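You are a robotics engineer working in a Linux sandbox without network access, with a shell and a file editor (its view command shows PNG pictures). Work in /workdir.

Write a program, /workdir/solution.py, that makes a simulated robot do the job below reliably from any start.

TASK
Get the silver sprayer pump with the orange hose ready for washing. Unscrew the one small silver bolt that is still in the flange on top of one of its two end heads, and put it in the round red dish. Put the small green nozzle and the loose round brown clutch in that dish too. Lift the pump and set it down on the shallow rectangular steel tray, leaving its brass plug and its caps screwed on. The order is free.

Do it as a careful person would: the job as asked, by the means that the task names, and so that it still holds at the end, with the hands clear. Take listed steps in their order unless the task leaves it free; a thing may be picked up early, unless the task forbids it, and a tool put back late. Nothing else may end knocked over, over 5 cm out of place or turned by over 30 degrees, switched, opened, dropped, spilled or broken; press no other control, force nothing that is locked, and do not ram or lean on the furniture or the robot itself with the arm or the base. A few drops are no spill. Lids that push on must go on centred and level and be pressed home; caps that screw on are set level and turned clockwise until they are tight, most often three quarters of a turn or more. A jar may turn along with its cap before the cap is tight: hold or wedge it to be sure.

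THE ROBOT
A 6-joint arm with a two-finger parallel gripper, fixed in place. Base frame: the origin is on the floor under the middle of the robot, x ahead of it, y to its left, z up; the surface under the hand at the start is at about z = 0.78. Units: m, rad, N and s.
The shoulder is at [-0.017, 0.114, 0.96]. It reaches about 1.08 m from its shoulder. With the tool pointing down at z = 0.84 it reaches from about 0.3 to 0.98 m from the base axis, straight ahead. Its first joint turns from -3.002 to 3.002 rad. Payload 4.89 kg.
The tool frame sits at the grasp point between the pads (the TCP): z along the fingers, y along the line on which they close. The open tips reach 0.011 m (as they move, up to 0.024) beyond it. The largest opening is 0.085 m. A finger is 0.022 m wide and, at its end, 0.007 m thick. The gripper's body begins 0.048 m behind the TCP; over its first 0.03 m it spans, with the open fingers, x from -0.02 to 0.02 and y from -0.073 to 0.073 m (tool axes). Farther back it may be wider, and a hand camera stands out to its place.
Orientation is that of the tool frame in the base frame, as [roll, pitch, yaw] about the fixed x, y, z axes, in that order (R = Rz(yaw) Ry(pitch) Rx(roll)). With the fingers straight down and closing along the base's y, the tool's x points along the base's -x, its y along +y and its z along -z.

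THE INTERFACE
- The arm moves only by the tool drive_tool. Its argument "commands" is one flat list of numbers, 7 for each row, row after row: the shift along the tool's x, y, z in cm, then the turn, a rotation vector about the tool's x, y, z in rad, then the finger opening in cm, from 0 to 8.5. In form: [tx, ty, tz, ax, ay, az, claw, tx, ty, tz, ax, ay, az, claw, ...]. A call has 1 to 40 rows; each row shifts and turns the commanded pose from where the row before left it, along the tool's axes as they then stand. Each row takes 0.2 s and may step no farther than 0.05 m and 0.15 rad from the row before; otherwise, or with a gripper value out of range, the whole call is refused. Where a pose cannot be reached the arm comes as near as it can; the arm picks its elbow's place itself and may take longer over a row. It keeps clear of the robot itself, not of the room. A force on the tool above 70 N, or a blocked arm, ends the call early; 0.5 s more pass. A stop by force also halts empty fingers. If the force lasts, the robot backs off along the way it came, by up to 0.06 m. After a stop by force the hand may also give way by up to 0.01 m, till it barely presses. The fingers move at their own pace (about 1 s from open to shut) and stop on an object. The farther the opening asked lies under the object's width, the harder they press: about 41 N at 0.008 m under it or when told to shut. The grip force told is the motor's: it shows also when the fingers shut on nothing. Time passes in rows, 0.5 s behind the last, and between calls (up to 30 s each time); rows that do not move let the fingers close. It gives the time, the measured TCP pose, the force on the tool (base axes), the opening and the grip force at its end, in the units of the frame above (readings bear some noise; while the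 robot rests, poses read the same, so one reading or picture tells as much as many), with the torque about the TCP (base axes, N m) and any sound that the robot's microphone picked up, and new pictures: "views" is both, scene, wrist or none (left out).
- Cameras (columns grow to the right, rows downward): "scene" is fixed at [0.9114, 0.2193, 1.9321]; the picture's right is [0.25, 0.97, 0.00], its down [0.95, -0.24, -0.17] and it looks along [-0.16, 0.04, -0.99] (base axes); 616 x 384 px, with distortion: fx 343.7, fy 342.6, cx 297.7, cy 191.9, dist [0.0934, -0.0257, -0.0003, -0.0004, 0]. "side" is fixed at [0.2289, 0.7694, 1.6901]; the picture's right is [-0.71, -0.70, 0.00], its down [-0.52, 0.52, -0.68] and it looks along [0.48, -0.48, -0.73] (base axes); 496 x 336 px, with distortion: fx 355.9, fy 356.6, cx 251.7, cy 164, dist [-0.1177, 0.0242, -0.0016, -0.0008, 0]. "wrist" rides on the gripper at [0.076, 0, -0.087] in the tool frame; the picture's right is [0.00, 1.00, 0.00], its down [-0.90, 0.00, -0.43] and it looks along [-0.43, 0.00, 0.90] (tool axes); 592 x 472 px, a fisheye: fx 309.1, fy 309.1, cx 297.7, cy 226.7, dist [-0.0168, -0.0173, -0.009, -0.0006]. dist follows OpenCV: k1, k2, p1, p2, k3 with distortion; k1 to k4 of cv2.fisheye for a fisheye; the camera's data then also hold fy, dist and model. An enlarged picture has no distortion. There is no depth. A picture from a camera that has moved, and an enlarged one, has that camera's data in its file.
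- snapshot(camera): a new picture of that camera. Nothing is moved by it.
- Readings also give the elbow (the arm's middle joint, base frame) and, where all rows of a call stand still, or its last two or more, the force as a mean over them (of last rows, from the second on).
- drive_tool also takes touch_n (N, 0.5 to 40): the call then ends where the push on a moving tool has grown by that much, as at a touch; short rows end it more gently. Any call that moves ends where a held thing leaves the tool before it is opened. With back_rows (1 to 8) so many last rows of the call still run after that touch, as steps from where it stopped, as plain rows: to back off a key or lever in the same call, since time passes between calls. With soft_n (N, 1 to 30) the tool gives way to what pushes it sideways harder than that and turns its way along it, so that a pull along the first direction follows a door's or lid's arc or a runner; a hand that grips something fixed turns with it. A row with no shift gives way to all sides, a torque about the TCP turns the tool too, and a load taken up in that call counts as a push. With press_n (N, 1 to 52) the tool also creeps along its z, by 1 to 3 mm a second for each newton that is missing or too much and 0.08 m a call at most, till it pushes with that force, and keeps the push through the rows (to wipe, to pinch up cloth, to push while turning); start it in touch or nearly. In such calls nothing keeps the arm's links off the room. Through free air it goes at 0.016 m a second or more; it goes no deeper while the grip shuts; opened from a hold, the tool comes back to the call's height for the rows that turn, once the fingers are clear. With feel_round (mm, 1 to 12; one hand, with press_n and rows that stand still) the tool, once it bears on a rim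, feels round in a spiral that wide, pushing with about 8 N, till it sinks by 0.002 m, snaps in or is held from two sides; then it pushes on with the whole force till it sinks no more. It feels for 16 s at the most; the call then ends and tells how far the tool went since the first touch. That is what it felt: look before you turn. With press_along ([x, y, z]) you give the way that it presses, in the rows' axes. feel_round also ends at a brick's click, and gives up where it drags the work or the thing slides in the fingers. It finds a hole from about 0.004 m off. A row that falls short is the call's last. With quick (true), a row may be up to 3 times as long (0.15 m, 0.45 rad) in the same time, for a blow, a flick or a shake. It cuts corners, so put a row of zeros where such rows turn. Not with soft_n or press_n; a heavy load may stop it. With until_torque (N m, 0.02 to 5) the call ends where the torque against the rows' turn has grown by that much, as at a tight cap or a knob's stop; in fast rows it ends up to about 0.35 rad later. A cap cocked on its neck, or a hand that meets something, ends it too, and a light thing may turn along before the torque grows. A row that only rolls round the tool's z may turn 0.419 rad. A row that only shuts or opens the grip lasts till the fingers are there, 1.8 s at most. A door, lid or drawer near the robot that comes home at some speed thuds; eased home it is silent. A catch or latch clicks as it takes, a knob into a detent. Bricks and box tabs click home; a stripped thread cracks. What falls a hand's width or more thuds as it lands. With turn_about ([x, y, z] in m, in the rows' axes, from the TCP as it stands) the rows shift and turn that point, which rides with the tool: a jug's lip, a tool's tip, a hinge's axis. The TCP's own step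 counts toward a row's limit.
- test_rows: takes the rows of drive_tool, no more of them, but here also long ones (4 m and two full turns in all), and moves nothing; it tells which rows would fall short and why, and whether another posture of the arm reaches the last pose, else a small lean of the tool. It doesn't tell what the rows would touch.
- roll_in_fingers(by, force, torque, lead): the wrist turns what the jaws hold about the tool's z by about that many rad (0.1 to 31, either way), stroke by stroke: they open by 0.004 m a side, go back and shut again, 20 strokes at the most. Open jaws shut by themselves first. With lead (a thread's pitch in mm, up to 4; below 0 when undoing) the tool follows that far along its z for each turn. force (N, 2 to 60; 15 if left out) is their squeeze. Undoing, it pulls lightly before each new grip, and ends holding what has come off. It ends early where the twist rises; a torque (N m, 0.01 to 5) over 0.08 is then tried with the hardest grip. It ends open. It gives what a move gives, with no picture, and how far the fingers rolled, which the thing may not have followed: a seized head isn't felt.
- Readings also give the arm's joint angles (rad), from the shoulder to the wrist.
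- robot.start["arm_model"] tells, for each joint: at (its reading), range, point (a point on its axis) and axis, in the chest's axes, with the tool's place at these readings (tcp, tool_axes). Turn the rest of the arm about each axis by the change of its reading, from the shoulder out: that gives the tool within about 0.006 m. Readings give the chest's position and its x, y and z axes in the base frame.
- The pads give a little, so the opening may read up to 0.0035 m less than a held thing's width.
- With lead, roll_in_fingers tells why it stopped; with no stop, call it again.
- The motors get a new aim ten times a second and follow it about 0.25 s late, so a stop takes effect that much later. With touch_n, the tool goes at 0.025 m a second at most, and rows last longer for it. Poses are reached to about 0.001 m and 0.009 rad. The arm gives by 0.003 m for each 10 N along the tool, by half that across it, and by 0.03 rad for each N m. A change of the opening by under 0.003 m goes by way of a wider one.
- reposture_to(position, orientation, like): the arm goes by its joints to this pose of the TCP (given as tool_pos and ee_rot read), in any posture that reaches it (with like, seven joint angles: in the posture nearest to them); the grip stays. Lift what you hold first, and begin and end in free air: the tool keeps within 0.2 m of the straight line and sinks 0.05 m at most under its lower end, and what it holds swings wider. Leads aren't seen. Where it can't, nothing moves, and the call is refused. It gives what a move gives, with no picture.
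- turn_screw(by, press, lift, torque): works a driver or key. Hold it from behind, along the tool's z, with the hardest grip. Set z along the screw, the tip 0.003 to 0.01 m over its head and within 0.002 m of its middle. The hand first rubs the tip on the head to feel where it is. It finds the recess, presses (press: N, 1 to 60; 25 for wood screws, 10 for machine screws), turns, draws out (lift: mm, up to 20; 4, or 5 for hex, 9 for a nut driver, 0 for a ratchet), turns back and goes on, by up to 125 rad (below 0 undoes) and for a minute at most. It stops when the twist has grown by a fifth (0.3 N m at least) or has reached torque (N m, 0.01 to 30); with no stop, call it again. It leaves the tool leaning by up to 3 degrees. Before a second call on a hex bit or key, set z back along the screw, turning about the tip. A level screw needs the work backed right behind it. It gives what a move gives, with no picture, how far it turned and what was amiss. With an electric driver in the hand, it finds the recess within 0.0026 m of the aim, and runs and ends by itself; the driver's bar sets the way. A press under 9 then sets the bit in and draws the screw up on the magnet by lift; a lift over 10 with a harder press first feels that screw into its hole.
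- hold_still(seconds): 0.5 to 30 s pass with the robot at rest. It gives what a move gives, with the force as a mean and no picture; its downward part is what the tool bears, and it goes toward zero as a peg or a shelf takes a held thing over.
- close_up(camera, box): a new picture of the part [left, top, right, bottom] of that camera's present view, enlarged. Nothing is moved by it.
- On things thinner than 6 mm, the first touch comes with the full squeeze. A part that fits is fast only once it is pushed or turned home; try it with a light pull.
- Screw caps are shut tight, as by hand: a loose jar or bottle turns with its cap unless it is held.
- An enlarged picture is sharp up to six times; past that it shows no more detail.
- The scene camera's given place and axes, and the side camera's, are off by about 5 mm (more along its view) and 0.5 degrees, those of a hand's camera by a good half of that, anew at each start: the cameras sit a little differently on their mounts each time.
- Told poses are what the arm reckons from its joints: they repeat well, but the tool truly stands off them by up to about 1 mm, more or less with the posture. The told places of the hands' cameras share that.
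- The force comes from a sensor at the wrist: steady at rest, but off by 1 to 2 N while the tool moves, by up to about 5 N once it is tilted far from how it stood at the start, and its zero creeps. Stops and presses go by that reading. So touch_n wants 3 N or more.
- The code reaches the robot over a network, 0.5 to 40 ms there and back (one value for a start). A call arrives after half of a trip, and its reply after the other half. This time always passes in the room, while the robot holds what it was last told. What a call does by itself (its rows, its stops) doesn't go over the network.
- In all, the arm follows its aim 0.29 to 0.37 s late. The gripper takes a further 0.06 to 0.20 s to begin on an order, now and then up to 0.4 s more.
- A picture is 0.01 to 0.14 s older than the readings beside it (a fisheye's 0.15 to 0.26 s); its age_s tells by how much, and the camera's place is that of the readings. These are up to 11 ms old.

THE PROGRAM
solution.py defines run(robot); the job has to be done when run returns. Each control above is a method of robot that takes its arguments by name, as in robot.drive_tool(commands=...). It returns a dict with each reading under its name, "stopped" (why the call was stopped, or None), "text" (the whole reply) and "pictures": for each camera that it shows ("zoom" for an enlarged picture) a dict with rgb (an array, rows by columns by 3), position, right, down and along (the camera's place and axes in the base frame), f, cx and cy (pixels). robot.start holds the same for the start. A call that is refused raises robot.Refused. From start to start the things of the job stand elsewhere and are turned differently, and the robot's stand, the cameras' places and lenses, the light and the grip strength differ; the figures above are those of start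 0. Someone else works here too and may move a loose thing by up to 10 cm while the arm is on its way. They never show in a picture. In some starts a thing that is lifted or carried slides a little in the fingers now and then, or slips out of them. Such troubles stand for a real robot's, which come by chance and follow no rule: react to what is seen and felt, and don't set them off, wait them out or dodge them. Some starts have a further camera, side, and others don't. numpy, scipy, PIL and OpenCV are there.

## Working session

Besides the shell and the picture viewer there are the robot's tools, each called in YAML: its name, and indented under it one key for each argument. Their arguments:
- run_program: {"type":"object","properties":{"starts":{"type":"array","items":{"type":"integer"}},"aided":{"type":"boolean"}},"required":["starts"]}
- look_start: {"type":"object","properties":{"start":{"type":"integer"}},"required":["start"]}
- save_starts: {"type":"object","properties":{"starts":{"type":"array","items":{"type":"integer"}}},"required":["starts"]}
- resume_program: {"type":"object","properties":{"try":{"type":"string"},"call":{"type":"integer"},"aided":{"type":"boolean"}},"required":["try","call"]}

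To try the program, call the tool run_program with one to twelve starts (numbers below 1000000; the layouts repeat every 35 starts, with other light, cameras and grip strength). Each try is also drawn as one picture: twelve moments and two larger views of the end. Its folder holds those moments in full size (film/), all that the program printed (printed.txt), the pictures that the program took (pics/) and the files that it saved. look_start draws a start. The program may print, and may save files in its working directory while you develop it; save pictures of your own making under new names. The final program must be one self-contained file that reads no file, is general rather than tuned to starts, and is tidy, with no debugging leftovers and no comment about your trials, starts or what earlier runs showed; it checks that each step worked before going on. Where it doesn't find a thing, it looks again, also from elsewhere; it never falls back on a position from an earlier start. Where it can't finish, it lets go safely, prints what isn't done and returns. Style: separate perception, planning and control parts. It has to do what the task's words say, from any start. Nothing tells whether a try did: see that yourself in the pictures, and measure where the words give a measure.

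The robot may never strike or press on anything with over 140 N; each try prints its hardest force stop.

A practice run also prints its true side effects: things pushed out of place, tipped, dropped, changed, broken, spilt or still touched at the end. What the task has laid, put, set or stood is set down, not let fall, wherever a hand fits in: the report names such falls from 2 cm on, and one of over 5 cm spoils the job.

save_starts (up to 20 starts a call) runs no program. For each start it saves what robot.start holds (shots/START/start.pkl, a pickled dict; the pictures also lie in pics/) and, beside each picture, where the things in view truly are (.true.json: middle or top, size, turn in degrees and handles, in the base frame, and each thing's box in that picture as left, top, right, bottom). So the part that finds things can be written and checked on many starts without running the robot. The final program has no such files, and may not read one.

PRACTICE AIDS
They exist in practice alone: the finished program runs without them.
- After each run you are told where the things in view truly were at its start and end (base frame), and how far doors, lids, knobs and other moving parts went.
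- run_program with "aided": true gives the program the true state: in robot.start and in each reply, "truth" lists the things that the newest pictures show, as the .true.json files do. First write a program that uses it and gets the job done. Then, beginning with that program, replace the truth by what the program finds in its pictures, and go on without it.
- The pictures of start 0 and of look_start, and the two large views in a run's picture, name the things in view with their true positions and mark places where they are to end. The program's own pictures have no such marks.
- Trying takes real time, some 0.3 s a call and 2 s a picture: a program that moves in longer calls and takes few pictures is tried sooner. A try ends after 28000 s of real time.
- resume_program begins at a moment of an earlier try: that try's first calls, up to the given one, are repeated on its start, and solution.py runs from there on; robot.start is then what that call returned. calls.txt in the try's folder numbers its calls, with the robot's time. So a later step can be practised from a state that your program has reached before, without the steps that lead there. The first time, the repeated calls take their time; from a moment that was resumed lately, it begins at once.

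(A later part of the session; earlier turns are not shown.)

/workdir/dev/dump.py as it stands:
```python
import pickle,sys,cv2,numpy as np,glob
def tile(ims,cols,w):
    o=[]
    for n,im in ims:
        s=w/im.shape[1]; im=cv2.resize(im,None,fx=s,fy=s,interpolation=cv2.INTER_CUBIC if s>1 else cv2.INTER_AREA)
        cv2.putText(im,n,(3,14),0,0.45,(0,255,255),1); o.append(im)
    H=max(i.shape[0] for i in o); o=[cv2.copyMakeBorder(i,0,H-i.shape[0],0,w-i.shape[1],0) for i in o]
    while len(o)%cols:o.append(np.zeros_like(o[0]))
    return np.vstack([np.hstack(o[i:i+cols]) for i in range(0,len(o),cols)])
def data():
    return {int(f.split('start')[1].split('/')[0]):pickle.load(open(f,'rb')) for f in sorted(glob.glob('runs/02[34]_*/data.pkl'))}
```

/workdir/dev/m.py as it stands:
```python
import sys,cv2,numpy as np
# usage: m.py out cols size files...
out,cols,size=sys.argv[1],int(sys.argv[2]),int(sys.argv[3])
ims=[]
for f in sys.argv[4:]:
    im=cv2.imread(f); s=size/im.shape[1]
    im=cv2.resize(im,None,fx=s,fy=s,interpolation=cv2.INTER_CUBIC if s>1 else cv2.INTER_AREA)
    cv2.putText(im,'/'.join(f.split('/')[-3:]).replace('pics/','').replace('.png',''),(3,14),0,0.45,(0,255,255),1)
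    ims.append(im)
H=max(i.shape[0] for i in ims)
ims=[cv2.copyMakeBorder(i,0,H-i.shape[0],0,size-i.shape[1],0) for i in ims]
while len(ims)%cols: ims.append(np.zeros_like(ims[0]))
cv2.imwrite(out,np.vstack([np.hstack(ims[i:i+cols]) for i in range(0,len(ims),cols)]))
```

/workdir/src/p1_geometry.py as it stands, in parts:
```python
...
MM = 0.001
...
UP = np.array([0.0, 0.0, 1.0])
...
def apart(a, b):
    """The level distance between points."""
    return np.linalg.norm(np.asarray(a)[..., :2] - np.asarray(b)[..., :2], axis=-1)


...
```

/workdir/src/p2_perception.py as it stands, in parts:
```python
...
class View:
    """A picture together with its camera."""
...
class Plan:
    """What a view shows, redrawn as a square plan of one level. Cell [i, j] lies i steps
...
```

```bash
cd /workdir; for s in 13 5; do echo "== $s"; grep -v locate runs/028_start$s/log.txt | cut -c1-130 | sed -n '/< memorise/,$p;/memorise/,$p' | sed -n 8,34p; done; echo; sed -n '/HAVE BOLT/,$p' runs/028_start20/log.txt | cut -c1-220 | grep -v "^ *[0-9.]* *\. #"
```

```text
== 13
  45.3 . #32 rows 40  -> [959.3  24.2 910.3] F[-0.5 -0.4 -0.1] Mz 0.01 w17.7 
  53.9 . #33 rows 4  -> [973.2  24.6 850.5] F[-0.2 -0.4  0.2] Mz -0.01 w17.7 
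  55.3 . #34 rows 9 touch -> [973.1  24.7 818. ] F[ 0.   0.  -0.1] Mz -0.01 w17.7 stopped in row 9: the force on the tool changed 
  57.6 . #35 rows 1  -> [972.9  24.7 819.2] F[-0.2  0.1  0. ] Mz -0.02 w17.7 
  58.4 . #36 rows 3  -> [972.9  24.7 819.2] F[-0.4  0.  -0.1] Mz 0.00 w0.0 
  60.0 . #37 rows 3  -> [973.1  24.6 862.3] F[ 0.1 -0.2 -0.7] Mz -0.01 w0.0 
  61.2 . #38 rows 3  -> [973.1  24.6 862.5] F[-0.1 -0.4 -0.2] Mz -0.01 w17.9 
  62.9 . #39 rows 31  -> [1020.6    0.8  852.1] F[ 0.4 -1.   1.5] Mz 0.03 w17.9 
  69.7 . #40 rows 9 touch -> [1019.8    0.6  815.2] F[-0.2 -1.6  2.8] Mz 0.06 w17.9 stopped in row 9: the force on the tool change
  72.2 . #41 rows 1  -> [1020.7    1.3  815.9] F[ 0.  -1.4  1.5] Mz 0.05 w17.9 
  73.0 . #42 rows 3  -> [1020.8    1.1  817.3] F[ 0.2 -0.7  4.1] Mz 0.03 w0.0 
  74.6 . #43 rows 3  -> [1020.9    1.2  827.5] F[ 0.7 -1.2 -0.3] Mz 0.05 w0.0 stopped in row 3: the held thing left the tool; the 
  75.6 . #44 rows 3  -> [1021.3    1.1  831.5] F[ 0.1 -1.1  1.2] Mz 0.04 w17.9 
  76.8 . #45 rows 20  -> [1030.3  -10.6  855.3] F[ 0.5 -1.8  0.7] Mz 0.07 w17.9 
  81.4 . #46 rows 2  -> [1030.    -9.7  851.3] F[ 0.5 -1.1  1.6] Mz 0.04 w17.9 
  82.5 . #47 rows 9 touch -> [1029.9   -9.8  820.2] F[ 0.6 -1.   1.1] Mz 0.02 w17.9 stopped in row 9: the force on the tool change
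  84.8 . #48 rows 1  -> [1029.9   -9.7  820.2] F[ 0.2 -1.5  1.7] Mz 0.05 w17.9 
  85.6 . #49 rows 3  -> [1029.7   -9.8  820.9] F[ 0.3 -1.3  1.3] Mz 0.03 w0.0 
  87.2 . #50 rows 3  -> [1029.6   -9.8  861.5] F[ 0.7 -1.5  0.7] Mz 0.04 w0.0 
  88.4 . #51 rows 3  -> [1029.6   -9.8  861.6] F[ 0.2 -1.5  1. ] Mz 0.03 w17.9 
  90.0 . #52 rows 21  -> [973.1  24.  849.8] F[-0.2 -0.4 -0.1] Mz 0.00 w17.9 
  94.8 . #53 rows 9 touch -> [973.1  23.2 818.4] F[ 0.  -0.2  0.4] Mz 0.00 w17.9 stopped in row 9: the force on the tool changed b
  97.0 . #54 rows 1  -> [972.8  23.4 819.4] F[ 0.2 -0.2 -0.1] Mz 0.00 w17.9 
  97.8 . #55 rows 3  -> [972.6  24.1 819.4] F[ 0.  -0.1 -0.1] Mz 0.00 w0.0 
  99.5 . #56 rows 3  -> [973.1  23.9 862.5] F[ 0.  -0.4 -0.1] Mz 0.00 w0.0 
 100.7 . #57 rows 3  -> [973.1  23.9 862.9] F[ 0.1 -0.7  0.1] Mz -0.01 w17.9 
 102.3 . #58 rows 28  -> [1020.2    2.   852. ] F[ 0.7 -1.3  2. ] Mz 0.03 w17.9 
== 5
  46.5 . #32 rows 26  -> [996.6  26.1 849.4] F[-0.1 -0.3  0.1] Mz 0.01 w18.4 
  52.4 . #33 rows 9 touch -> [996.3  26.2 817.1] F[ 0.2 -0.4  1.4] Mz 0.03 w18.4 stopped in row 9: the force on the tool changed b
  54.7 . #34 rows 1  -> [997.   26.9 818.2] F[ 0.  -0.5  0.6] Mz 0.02 w18.4 
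  55.5 . #35 rows 3  -> [997.   26.9 817.8] F[ 0.4 -0.4  0.5] Mz 0.01 w0.0 
  56.9 . #36 rows 3  -> [997.2  26.5 862.7] F[-0.2  0.4  0.6] Mz -0.02 w0.0 
  58.1 . #37 rows 3  -> [997.2  26.4 861.6] F[0.3 0.5 0.4] Mz -0.01 w18.0 
  59.7 . #38 rows 23  -> [998.4  68.7 851.3] F[0.2 0.3 0.6] Mz 0.01 w18.0 
  65.0 . #39 rows 9 touch -> [998.4  68.1 815.9] F[0.7 0.4 1.1] Mz 0.01 w18.0 stopped in row 9: the force on the tool changed by a
  67.4 . #40 rows 1  -> [998.5  68.1 816.7] F[0.6 0.6 0.7] Mz 0.00 w18.0 
  68.2 . #41 rows 3  -> [998.4  68.1 816.7] F[ 0.  -0.1  1.3] Mz 0.01 w5.6 
  69.8 . #42 rows 3  -> [998.5  68.3 861.4] F[-0.2 -0.2 -0.4] Mz 0.00 w5.6 
  71.0 HAVE BOLT
  71.0 . #43 rows 13  -> [951.6 209.  848.3] F[ 0.   0.1 -0.4] Mz -0.01 w5.6 
  74.3 . #44 rows 3  -> [970.9 174.2 848.2] F[-0.4  0.5  0.6] Mz -0.01 w30.0 
  75.5 > let_go 
  75.5  > release 
  75.5   . #45 rows 3  -> [970.9 174.3 848.2] F[-0.1  0.4  0.4] Mz 0.00 w38.0 
  76.9   . #46 rows 7  -> [966.9 172.8 878.1] F[0.2 0.1 0.2] Mz -0.01 w38.0 
  78.9  . #47 rows 4  -> [933.5 167.2 998.9] F[ 0.  -0.3  0.5] Mz -0.01 w38.0 
  80.3 > find  dish
  80.3  . #48 rows 6  -> [ 999.    50.6 1000. ] F[-0.2  0.9  0.6] Mz -0.02 w38.0 
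  82.2 find -> [V17 P(1037.8 52.5 780.0 a0.0 s0.73)] 
  82.2 area_changed   -> 0.00038 
  82.2 . #51 rows 7  -> [939.5 205.6 999.4] F[-0.3  0.6  0.4] Mz 0.00 w38.0 
  84.3 TRUTH [1.  0.2 0.8] [([0.962, 0.241, 0.789], 167.0, 180)]
  84.3 > fetch  bolt P(1037.4 53.1 780.0 a0.0 s0.72)
  84.3  > find_fallen  bolt [[[842.4 413.8 861.7] 0.01] [[1037.4   53.1  808. ] 0.076]]

  73.5 HAVE BOLT
  79.6 > let_go 
  79.6  > release 
  84.7 > find  dish
  86.5  locate V17 dish P(1047.5 -20.8 780.0 a0.0 s0.66) 0.13 -> P(1046.1 -20.8 780.0 a0.0 s0.63) 
  86.5  locate V18 dish P(1046.1 -20.8 780.0 a0.0 s0.63) 0.008 0.3 -> P(1046.7 -20.8 780.0 a0.0 s0.67) 
  86.5 find -> [V17 P(1046.7 -20.8 780.0 a0.0 s0.67)] 
  86.5 area_changed   -> 0.000247 
  88.6 TRUTH [1.  0.1 0.8] [([0.965, 0.084, 0.789], 13.0, 0)]
  88.6 > fetch  bolt P(1047.5 -20.8 780.0 a0.0 s0.66)
  88.6  > find_fallen  bolt [[[842.6 362.7 861.7] 0.01] [[1047.5  -20.8  808. ] 0.076]]
  90.1   newcomers V12 V19 [945.  170.9 780. ] -> [[1131.6  307.9  780. ] [1018.9  -42.   780. ] [963.7  87.8 780. ] [1098.7  237.7  780. ] [1120.2  332.6  780. ] [1076.8  -39.6  780. ]] 
  90.1   locate V20 bolt P(963.7 87.8 780.0 a0.0 s0.00) 0.005 0.3 -> P(964.2 89.8 780.0 a0.0 s0.43) 
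  90.1  find_fallen -> [V19 P(964.2 89.8 780.0 a0.0 s0.43)] 
  90.1  > take  bolt V19 P(964.2 89.8 780.0 a0.0 s0.43)
  90.1   plan_grasp bolt P(964.2 89.8 780.0 a0.0 s0.43) V19 arr -> T(964.2 89.8 804.4 y-60.0 l0.0) 
  94.7   locate V22 bolt P(964.2 89.8 780.0 a0.0 s0.43) 0.008 0.3 -> P(964.2 90.3 780.0 a0.0 s0.39) 
 103.5  take -> P(964.2 90.3 780.0 a0.0 s0.39) 
 103.5 fetch -> 0.0244 
 105.1 GOT IT 0.0099
 109.6 > let_go 
 109.6  > release 
 114.5 > find  dish
 116.9  locate V23 dish P(1046.7 -20.8 780.0 a0.0 s0.67) 0.13 -> P(1046.7 -20.8 780.0 a0.0 s0.65) 
 116.9  locate V24 dish P(1046.7 -20.8 780.0 a0.0 s0.65) 0.008 0.3 -> P(1047.7 -20.8 780.0 a0.0 s0.65) 
 116.9 find -> [V23 P(1047.7 -20.8 780.0 a0.0 s0.65)] 
 116.9 area_changed   -> 0.000259 
 119.7 TRUTH [0.9 0.2 0.8] [([0.921, 0.225, 0.789], 57.0, 0)]
 119.7 > fetch  bolt P(1047.5 -20.8 780.0 a0.0 s0.66)
 119.7  > find_fallen  bolt [[[842.6 362.7 861.7] 0.01] [[1047.5  -20.8  808. ] 0.076]]
 121.2   newcomers V12 V25 [945.  170.9 780. ] -> [[1143.9  312.8  780. ] [1018.8  -41.   780. ] [921.3 231.3 780. ] [1144.5  -31.1  780. ] [1098.4    1.3  780. ] [1137.1  282.6  780. ]] 
 121.2   locate V26 bolt P(1143.9 312.8 780.0 a0.0 s0.00) 0.005 0.3 -> P(1149.4 320.3 780.0 a0.0 s0.25) 
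 121.2  find_fallen -> [V25 P(1149.4 320.3 780.0 a0.0 s0.25)] 
 121.2  > take  bolt V25 P(1149.4 320.3 780.0 a0.0 s0.25)
 121.2   ! plan_grasp Trouble('the hand cannot get at the bolt')
 121.2  ! take Trouble('the hand cannot get at the bolt')
 121.2 ! fetch Trouble('the hand cannot get at the bolt')
 121.2 FAILED the hand cannot get at the bolt
 121.2 > let_go 
 121.2  > release 
 128.0 TRUTH [0.9 0.2 0.8] [([0.921, 0.225, 0.789], 57.0, 0)]
 128.0 > fetch  bolt P(1047.5 -20.8 780.0 a0.0 s0.66)
 128.0  > find_fallen  bolt [[[842.6 362.7 861.7] 0.01] [[1047.5  -20.8  808. ] 0.076]]
 129.6   newcomers V12 V27 [945.  170.9 780. ] -> [[1122.   297.5  780. ] [1016.4  -34.3  780. ] [1090.   372.1  780. ] [1096.     3.9  780. ] [1070.7  257.3  780. ] [874.2  22.9 780. ]] 
 129.6   locate V28 bolt P(1122.0 297.5 780.0 a0.0 s0.00) 0.005 0.3 -> P(1124.0 295.0 780.0 a0.0 s0.44) 
 129.6  find_fallen -> [V27 P(1124.0 295.0 780.0 a0.0 s0.44)] 
 129.6  > take  bolt V27 P(1124.0 295.0 780.0 a0.0 s0.44)
 129.6   ! plan_grasp Trouble('the hand cannot get at the bolt')
 129.6  ! take Trouble('the hand cannot get at the bolt')
 129.6 ! fetch Trouble('the hand cannot get at the bolt')
 129.6 FAILED the hand cannot get at the bolt
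 129.6 > let_go 
 129.6  > release 
 135.4 TRUTH [0.9 0.2 0.8] [([0.921, 0.225, 0.789], 57.0, 0)]
 135.4 > fetch  bolt P(1047.5 -20.8 780.0 a0.0 s0.66)
 135.4  > find_fallen  bolt [[[842.6 362.7 861.7] 0.01] [[1047.5  -20.8  808. ] 0.076]]
 137.9   newcomers V12 V29 [945.  170.9 780. ] -> [[1017.7  -41.2  780. ] [920.7 230.1 780. ] [1063.6  255.8  780. ] [1092.5  -40.6  780. ] [1102.3  234.6  780. ] [1129.9  337.7  780. ]] 
 137.9   locate V30 bolt P(920.7 230.1 780.0 a0.0 s0.00) 0.005 0.3 -> P(920.2 228.6 780.0 a0.0 s0.33) 
 137.9  find_fallen -> [V29 P(920.2 228.6 780.0 a0.0 s0.33)] 
 137.9  > take  bolt V29 P(920.2 228.6 780.0 a0.0 s0.33)
 137.9   plan_grasp bolt P(920.2 228.6 780.0 a0.0 s0.33) V29 arr -> T(920.2 228.6 804.4 y15.0 l0.0) 
 140.3   locate V32 bolt P(920.2 228.6 780.0 a0.0 s0.33) 0.008 0.3 -> P(917.7 230.1 780.0 a0.0 s0.32) 
 149.2  take -> P(917.7 230.1 780.0 a0.0 s0.32) 
 149.2 fetch -> 0.0244 
 150.8 GOT IT 0.0099
 154.9 > let_go 
 154.9  > release 
 160.1 > find  dish
 161.9  locate V33 dish P(1047.7 -20.8 780.0 a0.0 s0.65) 0.13 -> P(1046.9 -19.8 780.0 a0.0 s0.62) 
 161.9  locate V34 dish P(1046.9 -19.8 780.0 a0.0 s0.62) 0.008 0.3 -> P(1047.9 -20.4 780.0 a0.0 s0.66) 
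 161.9 find -> [V33 P(1047.9 -20.4 780.0 a0.0 s0.66)] 
 161.9 area_changed   -> 0.000442 
 164.2 TRUTH [1.  0.1 0.8] [([1.065, 0.067, 0.789], 43.0, 180)]
 164.2 > fetch  bolt P(1047.5 -20.8 780.0 a0.0 s0.66)
 164.2  > find_fallen  bolt [[[842.6 362.7 861.7] 0.01] [[1047.5  -20.8  808. ] 0.076]]
 165.6   newcomers V12 V35 [945.  170.9 780. ] -> [[1016.8  -41.9  780. ] [1065.2   62.6  780. ] [824.9 114.9 780. ] [1118.2  -32.4  780. ] [1128.8  119.2  780. ] [1101.   235.3  780. ]] 
 165.6   locate V36 bolt P(1065.2 62.6 780.0 a0.0 s0.00) 0.005 0.3 -> P(1063.7 67.1 780.0 a0.0 s0.49) 
 165.6  find_fallen -> [V35 P(1063.7 67.1 780.0 a0.0 s0.49)] 
 165.6  > take  bolt V35 P(1063.7 67.1 780.0 a0.0 s0.49)
 165.6   plan_grasp bolt P(1063.7 67.1 780.0 a0.0 s0.49) V35 arr -> T(1054.3 76.5 805.9 y-45.0 l38.7) 
 170.0   locate V38 bolt P(1063.7 67.1 780.0 a0.0 s0.49) 0.008 0.3 -> P(1058.7 71.1 780.0 a0.0 s0.52) 
 173.7  ! take Trouble('the fingers met something beside the bolt')
 173.7 ! fetch Trouble('the fingers met something beside the bolt')
 173.7 FAILED the fingers met something beside the bolt
 173.7 > let_go 
 173.7  > release 
 181.8 TRUTH [1.  0.1 0.8] [([1.065, 0.067, 0.789], 43.0, 180)]
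 181.8 > fetch  bolt P(1047.5 -20.8 780.0 a0.0 s0.66)
 181.8  > find_fallen  bolt [[[842.6 362.7 861.7] 0.01] [[1047.5  -20.8  808. ] 0.076]]
 183.9   newcomers V13 V39 [1047.5  -20.8  780. ] -> [[1236.3 -199.4  780. ] [1070.9  -64.7  780. ] [1021.5   44.2  780. ] [1086.8  -48.   780. ] [1098.2   -3.5  780. ] [1101.5   22.1  780. ]] 
 186.2   newcomers V12 V40 [945.  170.9 780. ] -> [[1149.8   58.5  780. ] [1033.7    4.1  780. ] [1144.1  197.9  780. ] [1109.2  275.1  780. ] [1097.   260.3  780. ] [1066.1  -40.   780. ]] 
 186.2   locate V41 bolt P(1149.8 58.5 780.0 a0.0 s0.00) 0.005 0.3 -> P(1148.8 65.0 780.0 a0.0 s0.18) 
 186.2   locate V42 bolt P(1144.1 197.9 780.0 a0.0 s0.00) 0.005 0.3 -> P(1143.6 196.4 780.0 a0.0 s0.37) 
 186.2  find_fallen -> [V40 P(1143.6 196.4 780.0 a0.0 s0.37)] 
 186.2  > take  bolt V40 P(1143.6 196.4 780.0 a0.0 s0.37)
 186.2   ! plan_grasp Trouble('the hand cannot get at the bolt')
 186.2  ! take Trouble('the hand cannot get at the bolt')
 186.2 ! fetch Trouble('the hand cannot get at the bolt')
 186.2 FAILED the hand cannot get at the bolt
 186.2 > let_go 
 186.2  > release 
 192.1 TRUTH [1.  0.1 0.8] [([1.065, 0.067, 0.789], 43.0, 180)]
 192.1 > fetch  bolt P(1047.5 -20.8 780.0 a0.0 s0.66)
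 192.1  > find_fallen  bolt [[[842.6 362.7 861.7] 0.01] [[1047.5  -20.8  808. ] 0.076]]
 193.5   newcomers V12 V43 [945.  170.9 780. ] -> [[1155.8  314.1  780. ] [1126.2  300.5  780. ] [1144.6   64.2  780. ] [1079.7   -6.   780. ] [1082.2  292.   780. ] [1094.2  -36.1  780. ]] 
 193.5   locate V44 bolt P(1155.8 314.1 780.0 a0.0 s0.00) 0.005 0.3 -> P(1151.3 314.6 780.0 a0.0 s0.22) 
 193.5  find_fallen -> [V43 P(1151.3 314.6 780.0 a0.0 s0.22)] 
 193.5  > take  bolt V43 P(1151.3 314.6 780.0 a0.0 s0.22)
 193.5   ! plan_grasp Trouble('the hand cannot get at the bolt')
 193.5  ! take Trouble('the hand cannot get at the bolt')
 193.5 ! fetch Trouble('the hand cannot get at the bolt')
 193.5 FAILED the hand cannot get at the bolt
 193.5 > let_go 
 193.5  > release 
```

```bash
cd /workdir; cat >> dev/core.py <<'E'
def load(run,n):
    import pickle
    d=pickle.load(open('/workdir/runs/%s/views.pkl'%run,'rb'))[n]
    p=dict(d['picture']); p['rgb']=cv2.imread('/workdir/runs/%s/V%03d.jpg'%(run,n))[...,::-1]
    v=View(p,d['shift'],d['twist'],d['balance']); v.d=d
    return v
E
cat > /tmp/a.py <<'E'
exec(open('/workdir/dev/core.py').read())
r='028_start20'; c=np.array([0.945,0.171,0.78])
b=load(r,12); ims=[]
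for n in (19,25,27,35):
    a=load(r,n); print(n,np.round((a.d['pose'][0]-b.d['pose'][0])*1000,2),a.d['pose'][1]-b.d['pose'][1],a.d['pose'][2]-b.d['pose'][2],a.d['picture'].get('age_s'))
    old,new=(Plan(v,c+5*MM*UP,220,1*MM) for v in (b,a))
    was, now, near = np.log(old.rgb + 20), np.log(new.rgb + 20), np.ones((3, 3))
    change = np.maximum(now - cv2.dilate(was, near), cv2.erode(was, near) - now).max(axis=-1) * (old.seen & new.seen)
    ims.append(np.vstack([new.rgb[...,::-1].clip(0,255).astype(np.uint8),np.dstack([(change*600).clip(0,255).astype(np.uint8)]*3)]))
cv2.imwrite('v/a.png',np.hstack(ims))
E
python3 /tmp/a.py; python3 dev/m.py v/b.png 5 330 runs/028_start20/V0{20,22,30,32,36,38,37}.jpg; tail -12 runs/028_start5/log.txt | cut -c1-200
```

```text
19 [-0.6  0.1  0. ] -0.0018995767347715908 -0.0010001087106612516 0.198
25 [ 1.2  0.6 -0.2] 0.000995246627868429 0.003000003726688405 0.228
27 [ 1.2 -0.1  1.1] 0.007706209012563692 -0.001998603146992295 0.214
35 [ 0.7  0.3 -0.3] 0.00732116944139849 0.0020000024849711195 0.222
 100.5   locate V24 bolt P(1234.1 -101.2 780.0 a0.0 s0.00) 0.005 0.3 -> P(1238.6 -98.7 780.0 a0.0 s0.27) 
 100.5  find_fallen -> [V23 P(1238.6 -98.7 780.0 a0.0 s0.27)] 
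 100.5  > take  bolt V23 P(1238.6 -98.7 780.0 a0.0 s0.27)
 100.5   ! plan_grasp Trouble('the hand cannot get at the bolt')
 100.5  ! take Trouble('the hand cannot get at the bolt')
 100.5 ! fetch Trouble('the hand cannot get at the bolt')
 100.5 FAILED the hand cannot get at the bolt
 100.5 > let_go 
 100.5  > release 
 100.5   . #72 rows 3  -> [995.1  50.9 999.6] F[-0.7  0.8  0.1] Mz -0.02 w85.2 
 102.0   . #73 rows 7  -> [ 988.1   50.5 1030.4] F[0.6 0.  0.8] Mz 0.01 w85.2 
 104.0  . #74 rows 1  -> [ 988.    50.5 1030. ] F[0.8 0.  0.7] Mz 0.02 w85.2 
```

View /workdir/v/a.png

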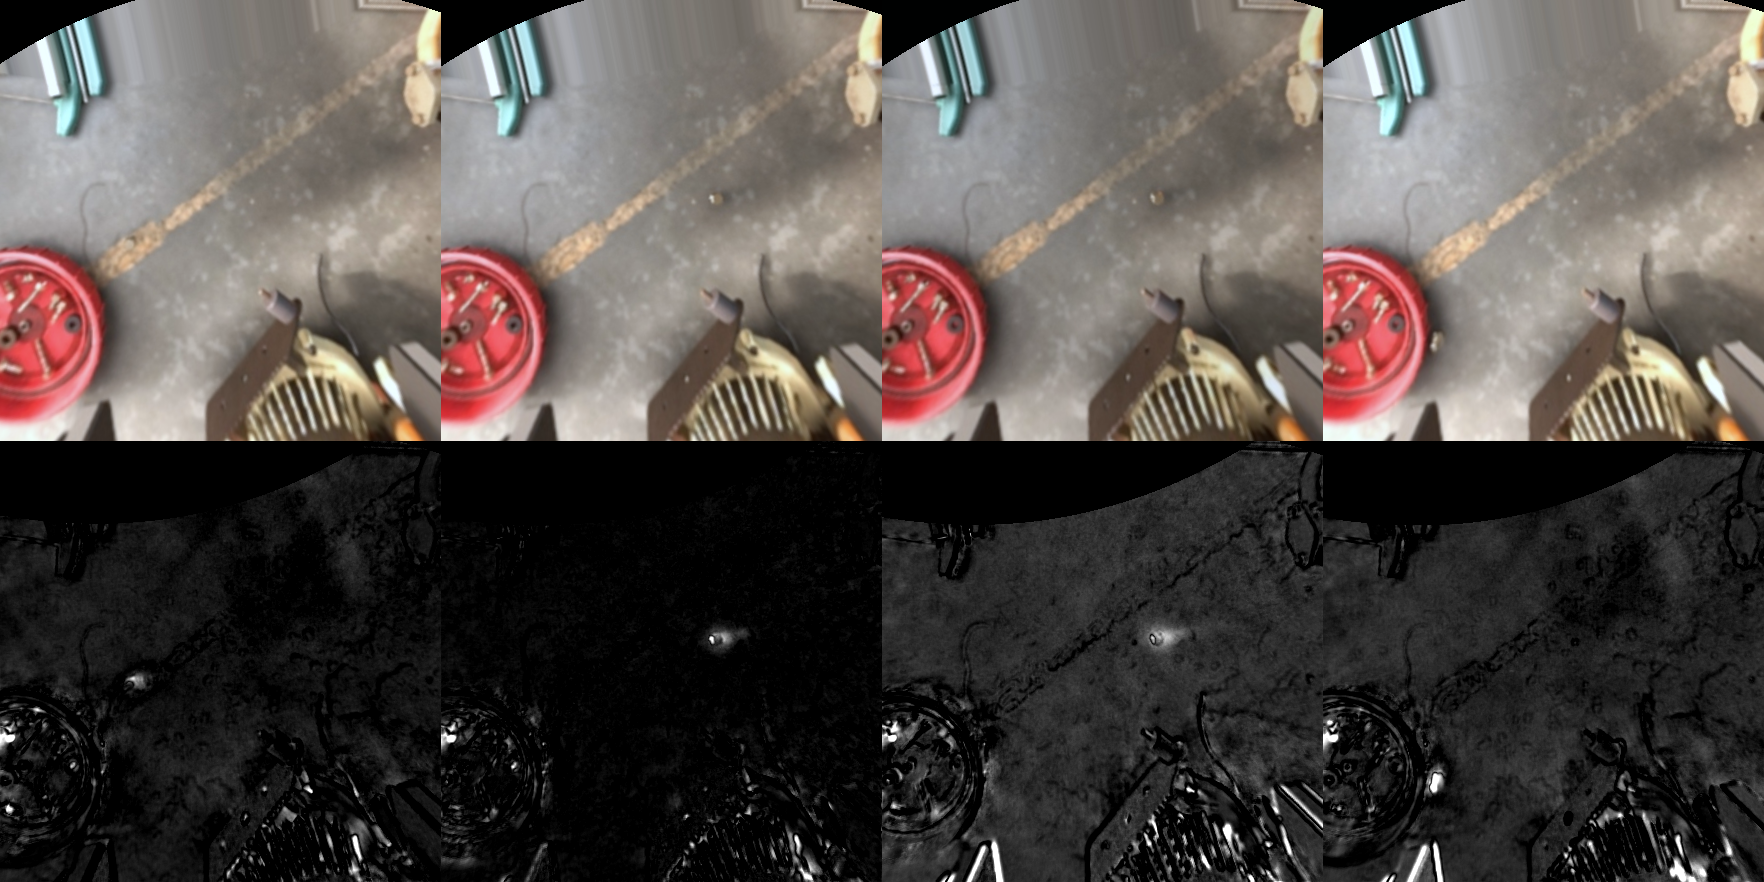

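View /workdir/v/b.png

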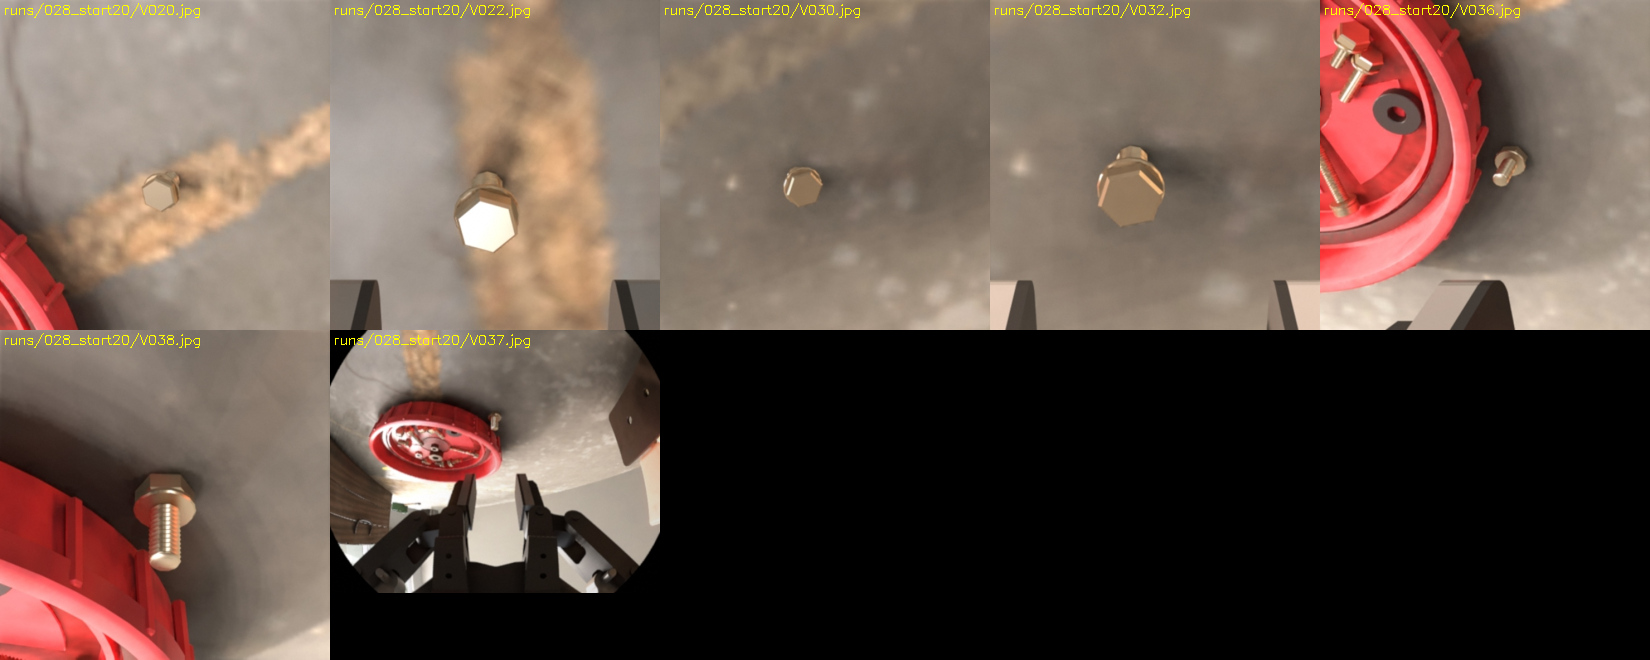

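```bash
cd /workdir; ls runs/025_start0 runs/026_start9 | grep -v "^V" | head -20; grep -h "area_changed" -B3 runs/025_start0/log.txt runs/026_start*/log.txt | grep "find ->\|area" | cut -c1-100; grep -v "\. #" runs/028_start5/log.txt | sed -n '/HAVE/,$p' | cut -c1-200 | grep "newcomers\|TRUTH"
```

```text
runs/025_start0:
calls.txt
film
film.png
log.txt
pics
printed.txt
solution.py
views.pkl

runs/026_start9:
calls.txt
film
film.png
log.txt
pics
printed.txt
solution.py
views.pkl
 107.8   find -> [V24 P(989.2 58.0 780.0 a0.0 s0.75)] 
 107.8   area_changed   -> 0.00254 
 165.7   find -> [V34 P(989.2 58.0 780.0 a0.0 s0.76)] 
 165.7   area_changed   -> 0.000255 
 517.5   find -> [V54 P(989.0 58.4 780.0 a0.0 s0.76)] 
 517.5   area_changed   -> 0.000132 
 109.2   find -> [V24 P(1077.5 45.3 780.0 a0.0 s0.75)] 
 109.2   area_changed   -> 0.002404 
 166.1   find -> [V34 P(1077.5 44.7 780.0 a0.0 s0.76)] 
 166.1   area_changed   -> 0.000244 
 507.3   find -> [V54 P(1078.1 45.7 780.0 a0.0 s0.76)] 
 507.3   area_changed   -> 0.001029 
  72.8   find -> [V17 P(889.4 211.8 780.0 a0.0 s0.78)] 
  72.8   area_changed   -> 0.002118 
 120.1   find -> [V27 P(889.4 211.6 780.0 a0.0 s0.79)] 
 120.1   area_changed   -> 0.000241 
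  88.8   find -> [V17 P(1047.3 -20.8 780.0 a0.0 s0.67)] 
  88.8   area_changed   -> 0.002081 
 145.9   find -> [V27 P(1046.9 -20.8 780.0 a0.0 s0.66)] 
 145.9   area_changed   -> 0.00031 
  83.0   find -> [V17 P(1043.3 44.4 780.0 a0.0 s0.78)] 
  83.0   area_changed   -> 0.002739 
 138.9   find -> [V27 P(1042.9 44.2 780.0 a0.0 s0.79)] 
 138.9   area_changed   -> 0.000287 
 576.9   find -> [V62 P(1042.9 44.6 780.0 a0.0 s0.80)] 
 576.9   area_changed   -> 0.000154 
  84.3 TRUTH [1.  0.2 0.8] [([0.962, 0.241, 0.789], 167.0, 180)]
  85.6   newcomers V12 V19 [939.9 233.4 780. ] -> [[1054.2  430.4  780. ] [1139.1   38.6  780. ] [1115.   351.2  780. ] [1034.   140.8  780. ] [1029.4  352.2  780. ] [953.3  65.1 780. ]] 
  91.6 TRUTH [1.  0.2 0.8] [([0.962, 0.241, 0.789], 167.0, 180)]
  92.8   newcomers V12 V21 [939.9 233.4 780. ] -> [[1004.1   73.2  780. ] [1143.2  126.9  780. ] [1003.9   27.2  780. ] [960.1 244.1 780. ] [1063.1   74.6  780. ] [1117.   348.3  780. ]] 
  98.5 TRUTH [1.  0.2 0.8] [([0.962, 0.241, 0.789], 167.0, 180)]
 100.5   newcomers V13 V23 [1037.4   53.1  780. ] -> [[1234.1 -101.2  780. ] [1003.4   76.9  780. ] [961.2 240.3 780. ] [1001.1   30.5  780. ] [1036.1  -21.1  780. ] [1056.6   79.4  780. ]] 
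```

```bash
cd /workdir; grep -h "find -> .*P(\(9\|10\|88\)" runs/026_start9/log.txt runs/025_start0/log.txt runs/026_start20/log.txt| cut -c1-80 | head -40; cat > /tmp/a.py <<'E'
exec(open('/workdir/dev/core.py').read())
def difference(before, after, k):
    was, now = np.log(before.rgb + 20), np.log(after.rgb + 20)
    now -= np.median(now - was, axis=(0, 1))
    def span(size): return cv2.erode(was, np.ones((size, size))), cv2.dilate(was, np.ones((size, size)))
    (low, high), (lower, higher) = span(3), span(9)
    beyond = np.maximum(now - high, low - now).max(axis=-1) - k * (higher - lower).max(axis=-1)
    return cv2.GaussianBlur((beyond * (before.seen & after.seen)).clip(0), (0, 0), 2.5)
cases=[('028_start20',12,n,(0.945,0.171),t) for n,t in ((19,(965,84)),(25,(921,225)),(27,(921,225)),(29,(921,225)),(35,(1065,67)),(40,(1065,67)),(43,(1065,67)))]
cases+=[('028_start20',13,39,(1.047,-0.021),(1065,67)),('028_start5',12,19,(0.94,0.233),(962,241)),('028_start5',12,21,(0.94,0.233),(962,241)),('028_start5',13,23,(1.037,0.053),(962,241))]
for k in (0,0.15,0.3):
  print('k',k); ims=[]
  for r,b,a,c,t in cases:
    c=np.array([*c,0.785]); old,new=(Plan(load(r,n),c,220,1*MM) for n in (b,a))
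    d=difference(old,new,k); dish=(1.047,-0.021) if '20' in r else (1.037,0.053)
    near=apart(new.points,np.array(t)*MM)<0.015; rest=~(apart(new.points,np.array(t)*MM)<0.025)&(apart(new.points,dish)>0.08)
    i=np.unravel_index(np.argmax(d*rest),d.shape)
    print(r,a,'true %.3f other %.3f at'%(d[near].max(),d[i]),np.round(new.points[i][:2]*1000))
E
python3 /tmp/a.py
```

```text
  29.5  find -> [V9 P(1044.3 45.0 780.0 a0.0 s0.79)] 
  83.0   find -> [V17 P(1043.3 44.4 780.0 a0.0 s0.78)] 
  84.4  find -> [V19 P(1042.9 44.8 780.0 a0.0 s0.78)] 
 138.9   find -> [V27 P(1042.9 44.2 780.0 a0.0 s0.79)] 
 140.3  find -> [V29 P(1042.9 44.2 780.0 a0.0 s0.79)] 
 576.9   find -> [V62 P(1042.9 44.6 780.0 a0.0 s0.80)] 
  27.9  find -> [V9 P(989.2 58.6 780.0 a0.0 s0.75)] 
  55.0  find -> [V16 P(988.8 58.0 780.0 a0.0 s0.76)] 
 107.8   find -> [V24 P(989.2 58.0 780.0 a0.0 s0.75)] 
 109.4  find -> [V26 P(989.2 58.0 780.0 a0.0 s0.76)] 
 165.7   find -> [V34 P(989.2 58.0 780.0 a0.0 s0.76)] 
 167.1  find -> [V36 P(989.2 58.0 780.0 a0.0 s0.76)] 
 517.5   find -> [V54 P(989.0 58.4 780.0 a0.0 s0.76)] 
  32.6  find -> [V9 P(1047.5 -20.8 780.0 a0.0 s0.66)] 
  88.8   find -> [V17 P(1047.3 -20.8 780.0 a0.0 s0.67)] 
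  90.3  find -> [V19 P(1047.1 -20.2 780.0 a0.0 s0.65)] 
 145.9   find -> [V27 P(1046.9 -20.8 780.0 a0.0 s0.66)] 
 147.3  find -> [V29 P(1047.7 -20.4 780.0 a0.0 s0.65)] 
 471.2   find -> [V46 P(1047.3 -20.4 780.0 a0.0 s0.66)] 
 552.8   find -> [V84 P(1047.5 -20.4 780.0 a0.0 s0.67)] 
 621.3   find -> [V112 P(1046.7 -20.4 780.0 a0.0 s0.67)] 
 689.5   find -> [V138 P(1046.7 -21.0 780.0 a0.0 s0.65)] 
 750.0   find -> [V163 P(1047.5 -21.0 780.0 a0.0 s0.68)] 
k 0
028_start20 19 true 0.260 other 0.411 at [1126.  306.]
028_start20 25 true 0.228 other 0.341 at [1160.  317.]
028_start20 27 true 0.215 other 0.597 at [1152.   66.]
028_start20 29 true 0.224 other 0.329 at [1126.  307.]
028_start20 35 true 0.486 other 0.557 at [1155.  307.]
028_start20 40 true 0.587 other 0.557 at [1165.  317.]
028_start20 43 true 0.620 other 0.517 at [1165.  315.]
028_start20 39 true 0.359 other 0.346 at [1237. -194.]
028_start5 19 true 0.309 other 0.297 at [1077.  268.]
028_start5 21 true 0.325 other 0.351 at [1135.  134.]
028_start5 23 true 0.333 other 0.761 at [1233.  -93.]
k 0.15
028_start20 19 true 0.221 other 0.379 at [1126.  306.]
028_start20 25 true 0.212 other 0.251 at [1125.  307.]
028_start20 27 true 0.199 other 0.493 at [1114.  296.]
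028_start20 29 true 0.207 other 0.298 at [1126.  307.]
028_start20 35 true 0.431 other 0.480 at [1155.  307.]
028_start20 40 true 0.532 other 0.403 at [1165.  317.]
028_start20 43 true 0.564 other 0.389 at [1165.  315.]
028_start20 39 true 0.268 other 0.182 at [1237. -194.]
028_start5 19 true 0.299 other 0.240 at [1077.  268.]
028_start5 21 true 0.316 other 0.221 at [1135.  134.]
028_start5 23 true 0.322 other 0.589 at [1233.  -93.]
k 0.3
028_start20 19 true 0.183 other 0.348 at [1126.  306.]
028_start20 25 true 0.196 other 0.224 at [1125.  307.]
028_start20 27 true 0.183 other 0.415 at [1113.  296.]
028_start20 29 true 0.191 other 0.271 at [1126.  307.]
028_start20 35 true 0.378 other 0.404 at [1155.  307.]
028_start20 40 true 0.479 other 0.265 at [1165.  316.]
028_start20 43 true 0.512 other 0.277 at [1165.  314.]
028_start20 39 true 0.194 other 0.079 at [1108.   47.]
028_start5 19 true 0.289 other 0.194 at [1077.  268.]
028_start5 21 true 0.306 other 0.113 at [1134.  135.]
028_start5 23 true 0.312 other 0.436 at [1233.  -94.]
```

```bash
cd /workdir; cat > /tmp/a.py <<'E'
exec(open('/workdir/dev/core.py').read())
def difference(before, after, k):
    was, now = np.log(before.rgb + 20), np.log(after.rgb + 20)
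    now -= np.median(now - was, axis=(0, 1))
    near=np.ones((k[0],k[0])); low,high=cv2.erode(was,near),cv2.dilate(was,near)
    beyond = np.maximum(now - high, low - now).max(axis=-1) - k[1] * (high - low).max(axis=-1)
    return cv2.GaussianBlur((beyond * (before.seen & after.seen)).clip(0), (0, 0), 2.5)
cases=[('028_start20',12,n,(0.945,0.171),t) for n,t in ((19,(965,84)),(25,(921,225)),(27,(921,225)),(29,(921,225)),(35,(1065,67)),(40,(1065,67)),(43,(1065,67)))]
cases+=[('028_start20',13,39,(1.047,-0.021),(1065,67)),('028_start5',12,19,(0.94,0.233),(962,241)),('028_start5',12,21,(0.94,0.233),(962,241)),('028_start5',13,23,(1.037,0.053),(962,241))]
P=[]
for r,b,a,c,t in cases:
    c=np.array([*c,0.785]); P.append([Plan(load(r,n),c,220,1*MM) for n in (b,a)])
for k in ((7,0),(7,0.3),(11,0),(11,0.2),(15,0)):
  print('k',k,end=': ')
  for (r,b,a,c,t),(old,new) in zip(cases,P):
    d=difference(old,new,k); dish=(1.047,-0.021) if '20' in r else (1.037,0.053)
    near=apart(new.points,np.array(t)*MM)<0.015; rest=~(apart(new.points,np.array(t)*MM)<0.025)&(apart(new.points,dish)>0.08)&(apart(new.points,c)<0.2)
    print('%.2f/%.2f'%(d[near].max(),d[rest].max()),end=' ')
  print()
dc=[('025_start0',(989,58),[(9,16,'-'),(24,26,'-'),(34,36,'-'),(16,24,'c'),(26,34,'n'),(36,54,'b')]),
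('026_start9',(1043,44.5),[(17,19,'-'),(27,29,'-'),(9,17,'c'),(19,27,'n'),(29,62,'b')]),
('026_start20',(1047.3,-20.6),[(17,19,'-'),(27,29,'-'),(29,46,'-'),(29,84,'-'),(29,112,'-'),(29,138,'-'),(29,163,'-'),(9,17,'c'),(19,27,'n')]),
('028_start20',(1047.3,-20.6),[(17,23,'-'),(17,33,'-'),(23,33,'-')])]
for k in ((3,0),(5,0),(5,0.2),(7,0)):
  print('k',k,end=': ')
  for r,c,L in dc:
    c=np.array([*c,786])*MM
    for b,a,w in L:
      old,new=Plan(load(r,b),c,80,MM),Plan(load(r,a),c+[MM,0,0],80,MM)
      print(w+'%.2f'%difference(old,new,k)[apart(new.points,c)<0.066].max(),end=' ')
    print('|',end=' ')
  print()
E
python3 /tmp/a.py
```

```text
k (7, 0): 0.20/0.12 0.21/0.07 0.20/0.16 0.21/0.11 0.40/0.11 0.50/0.08 0.54/0.09 0.25/0.10 0.30/0.22 0.31/0.08 0.32/0.02 
k (7, 0.3): 0.13/0.05 0.19/0.04 0.18/0.05 0.18/0.07 0.32/0.04 0.42/0.03 0.46/0.02 0.15/0.03 0.28/0.14 0.30/0.01 0.30/0.01 
k (11, 0): 0.18/0.10 0.20/0.07 0.20/0.10 0.20/0.07 0.33/0.09 0.43/0.05 0.46/0.06 0.16/0.06 0.30/0.20 0.31/0.06 0.32/0.01 
k (11, 0.2): 0.12/0.01 0.18/0.04 0.17/0.04 0.17/0.04 0.25/0.01 0.35/0.01 0.38/0.01 0.08/0.02 0.28/0.15 0.30/0.01 0.30/0.00 
k (15, 0): 0.17/0.08 0.20/0.05 0.19/0.07 0.20/0.06 0.27/0.07 0.37/0.05 0.39/0.06 0.08/0.05 0.29/0.20 0.31/0.02 0.30/0.01 
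k (3, 0): -0.15 -0.21 -0.02 c1.20 n0.94 b0.44 | -0.12 -0.07 c1.03 n0.78 b0.58 | -0.10 -0.05 -0.25 -0.21 -0.16 -0.16 -0.17 c0.69 n0.95 | -0.15 -0.17 -0.22 | 
k (5, 0): -0.08 -0.13 -0.01 c1.19 n0.88 b0.25 | -0.07 -0.04 c1.02 n0.72 b0.51 | -0.05 -0.04 -0.11 -0.16 -0.10 -0.13 -0.12 c0.62 n0.85 | -0.09 -0.11 -0.13 | 
k (5, 0.2): -0.03 -0.09 -0.00 c1.17 n0.83 b0.16 | -0.01 -0.01 c1.01 n0.66 b0.46 | -0.04 -0.02 -0.04 -0.09 -0.05 -0.08 -0.05 c0.58 n0.76 | -0.04 -0.07 -0.09 | 
k (7, 0): -0.06 -0.09 -0.01 c1.16 n0.82 b0.15 | -0.05 -0.04 c1.02 n0.66 b0.39 | -0.05 -0.04 -0.09 -0.14 -0.09 -0.13 -0.10 c0.55 n0.76 | -0.07 -0.08 -0.09 | 
```

```bash
cd /workdir; python3 - <<'E'
s=open('/tmp/a.py').read()
s=s[:s.index('cases=')]+s[s.index('dc=['):]
s=s.replace("for k in ((3,0),(5,0),(5,0.2),(7,0)):","for k,th in (((3,0),0.2),((3,0),0.25),((5,0),0.15)):").replace("print(w+'%.2f'%difference(old,new,k)[apart(new.points,c)<0.066].max(),end=' ')","print(w+'%d'%(difference(old,new,k)[apart(new.points,c)<0.066]>th).sum(),end=' ')")
exec(s)
E
```

```text
k (3, 0): -0 -3 -0 c2823 n312 b115 | -0 -0 c2969 n330 b220 | -0 -0 -23 -3 -0 -0 -0 c2651 n366 | -0 -0 -13 | 
k (3, 0): -0 -0 -0 c2606 n263 b66 | -0 -0 c2707 n281 b156 | -0 -0 -0 -0 -0 -0 -0 c2385 n309 | -0 -0 -0 | 
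k (5, 0): -0 -0 -0 c2752 n321 b39 | -0 -0 c2905 n319 b228 | -0 -0 -0 -5 -0 -0 -0 c2579 n381 | -0 -0 -0 | 
```

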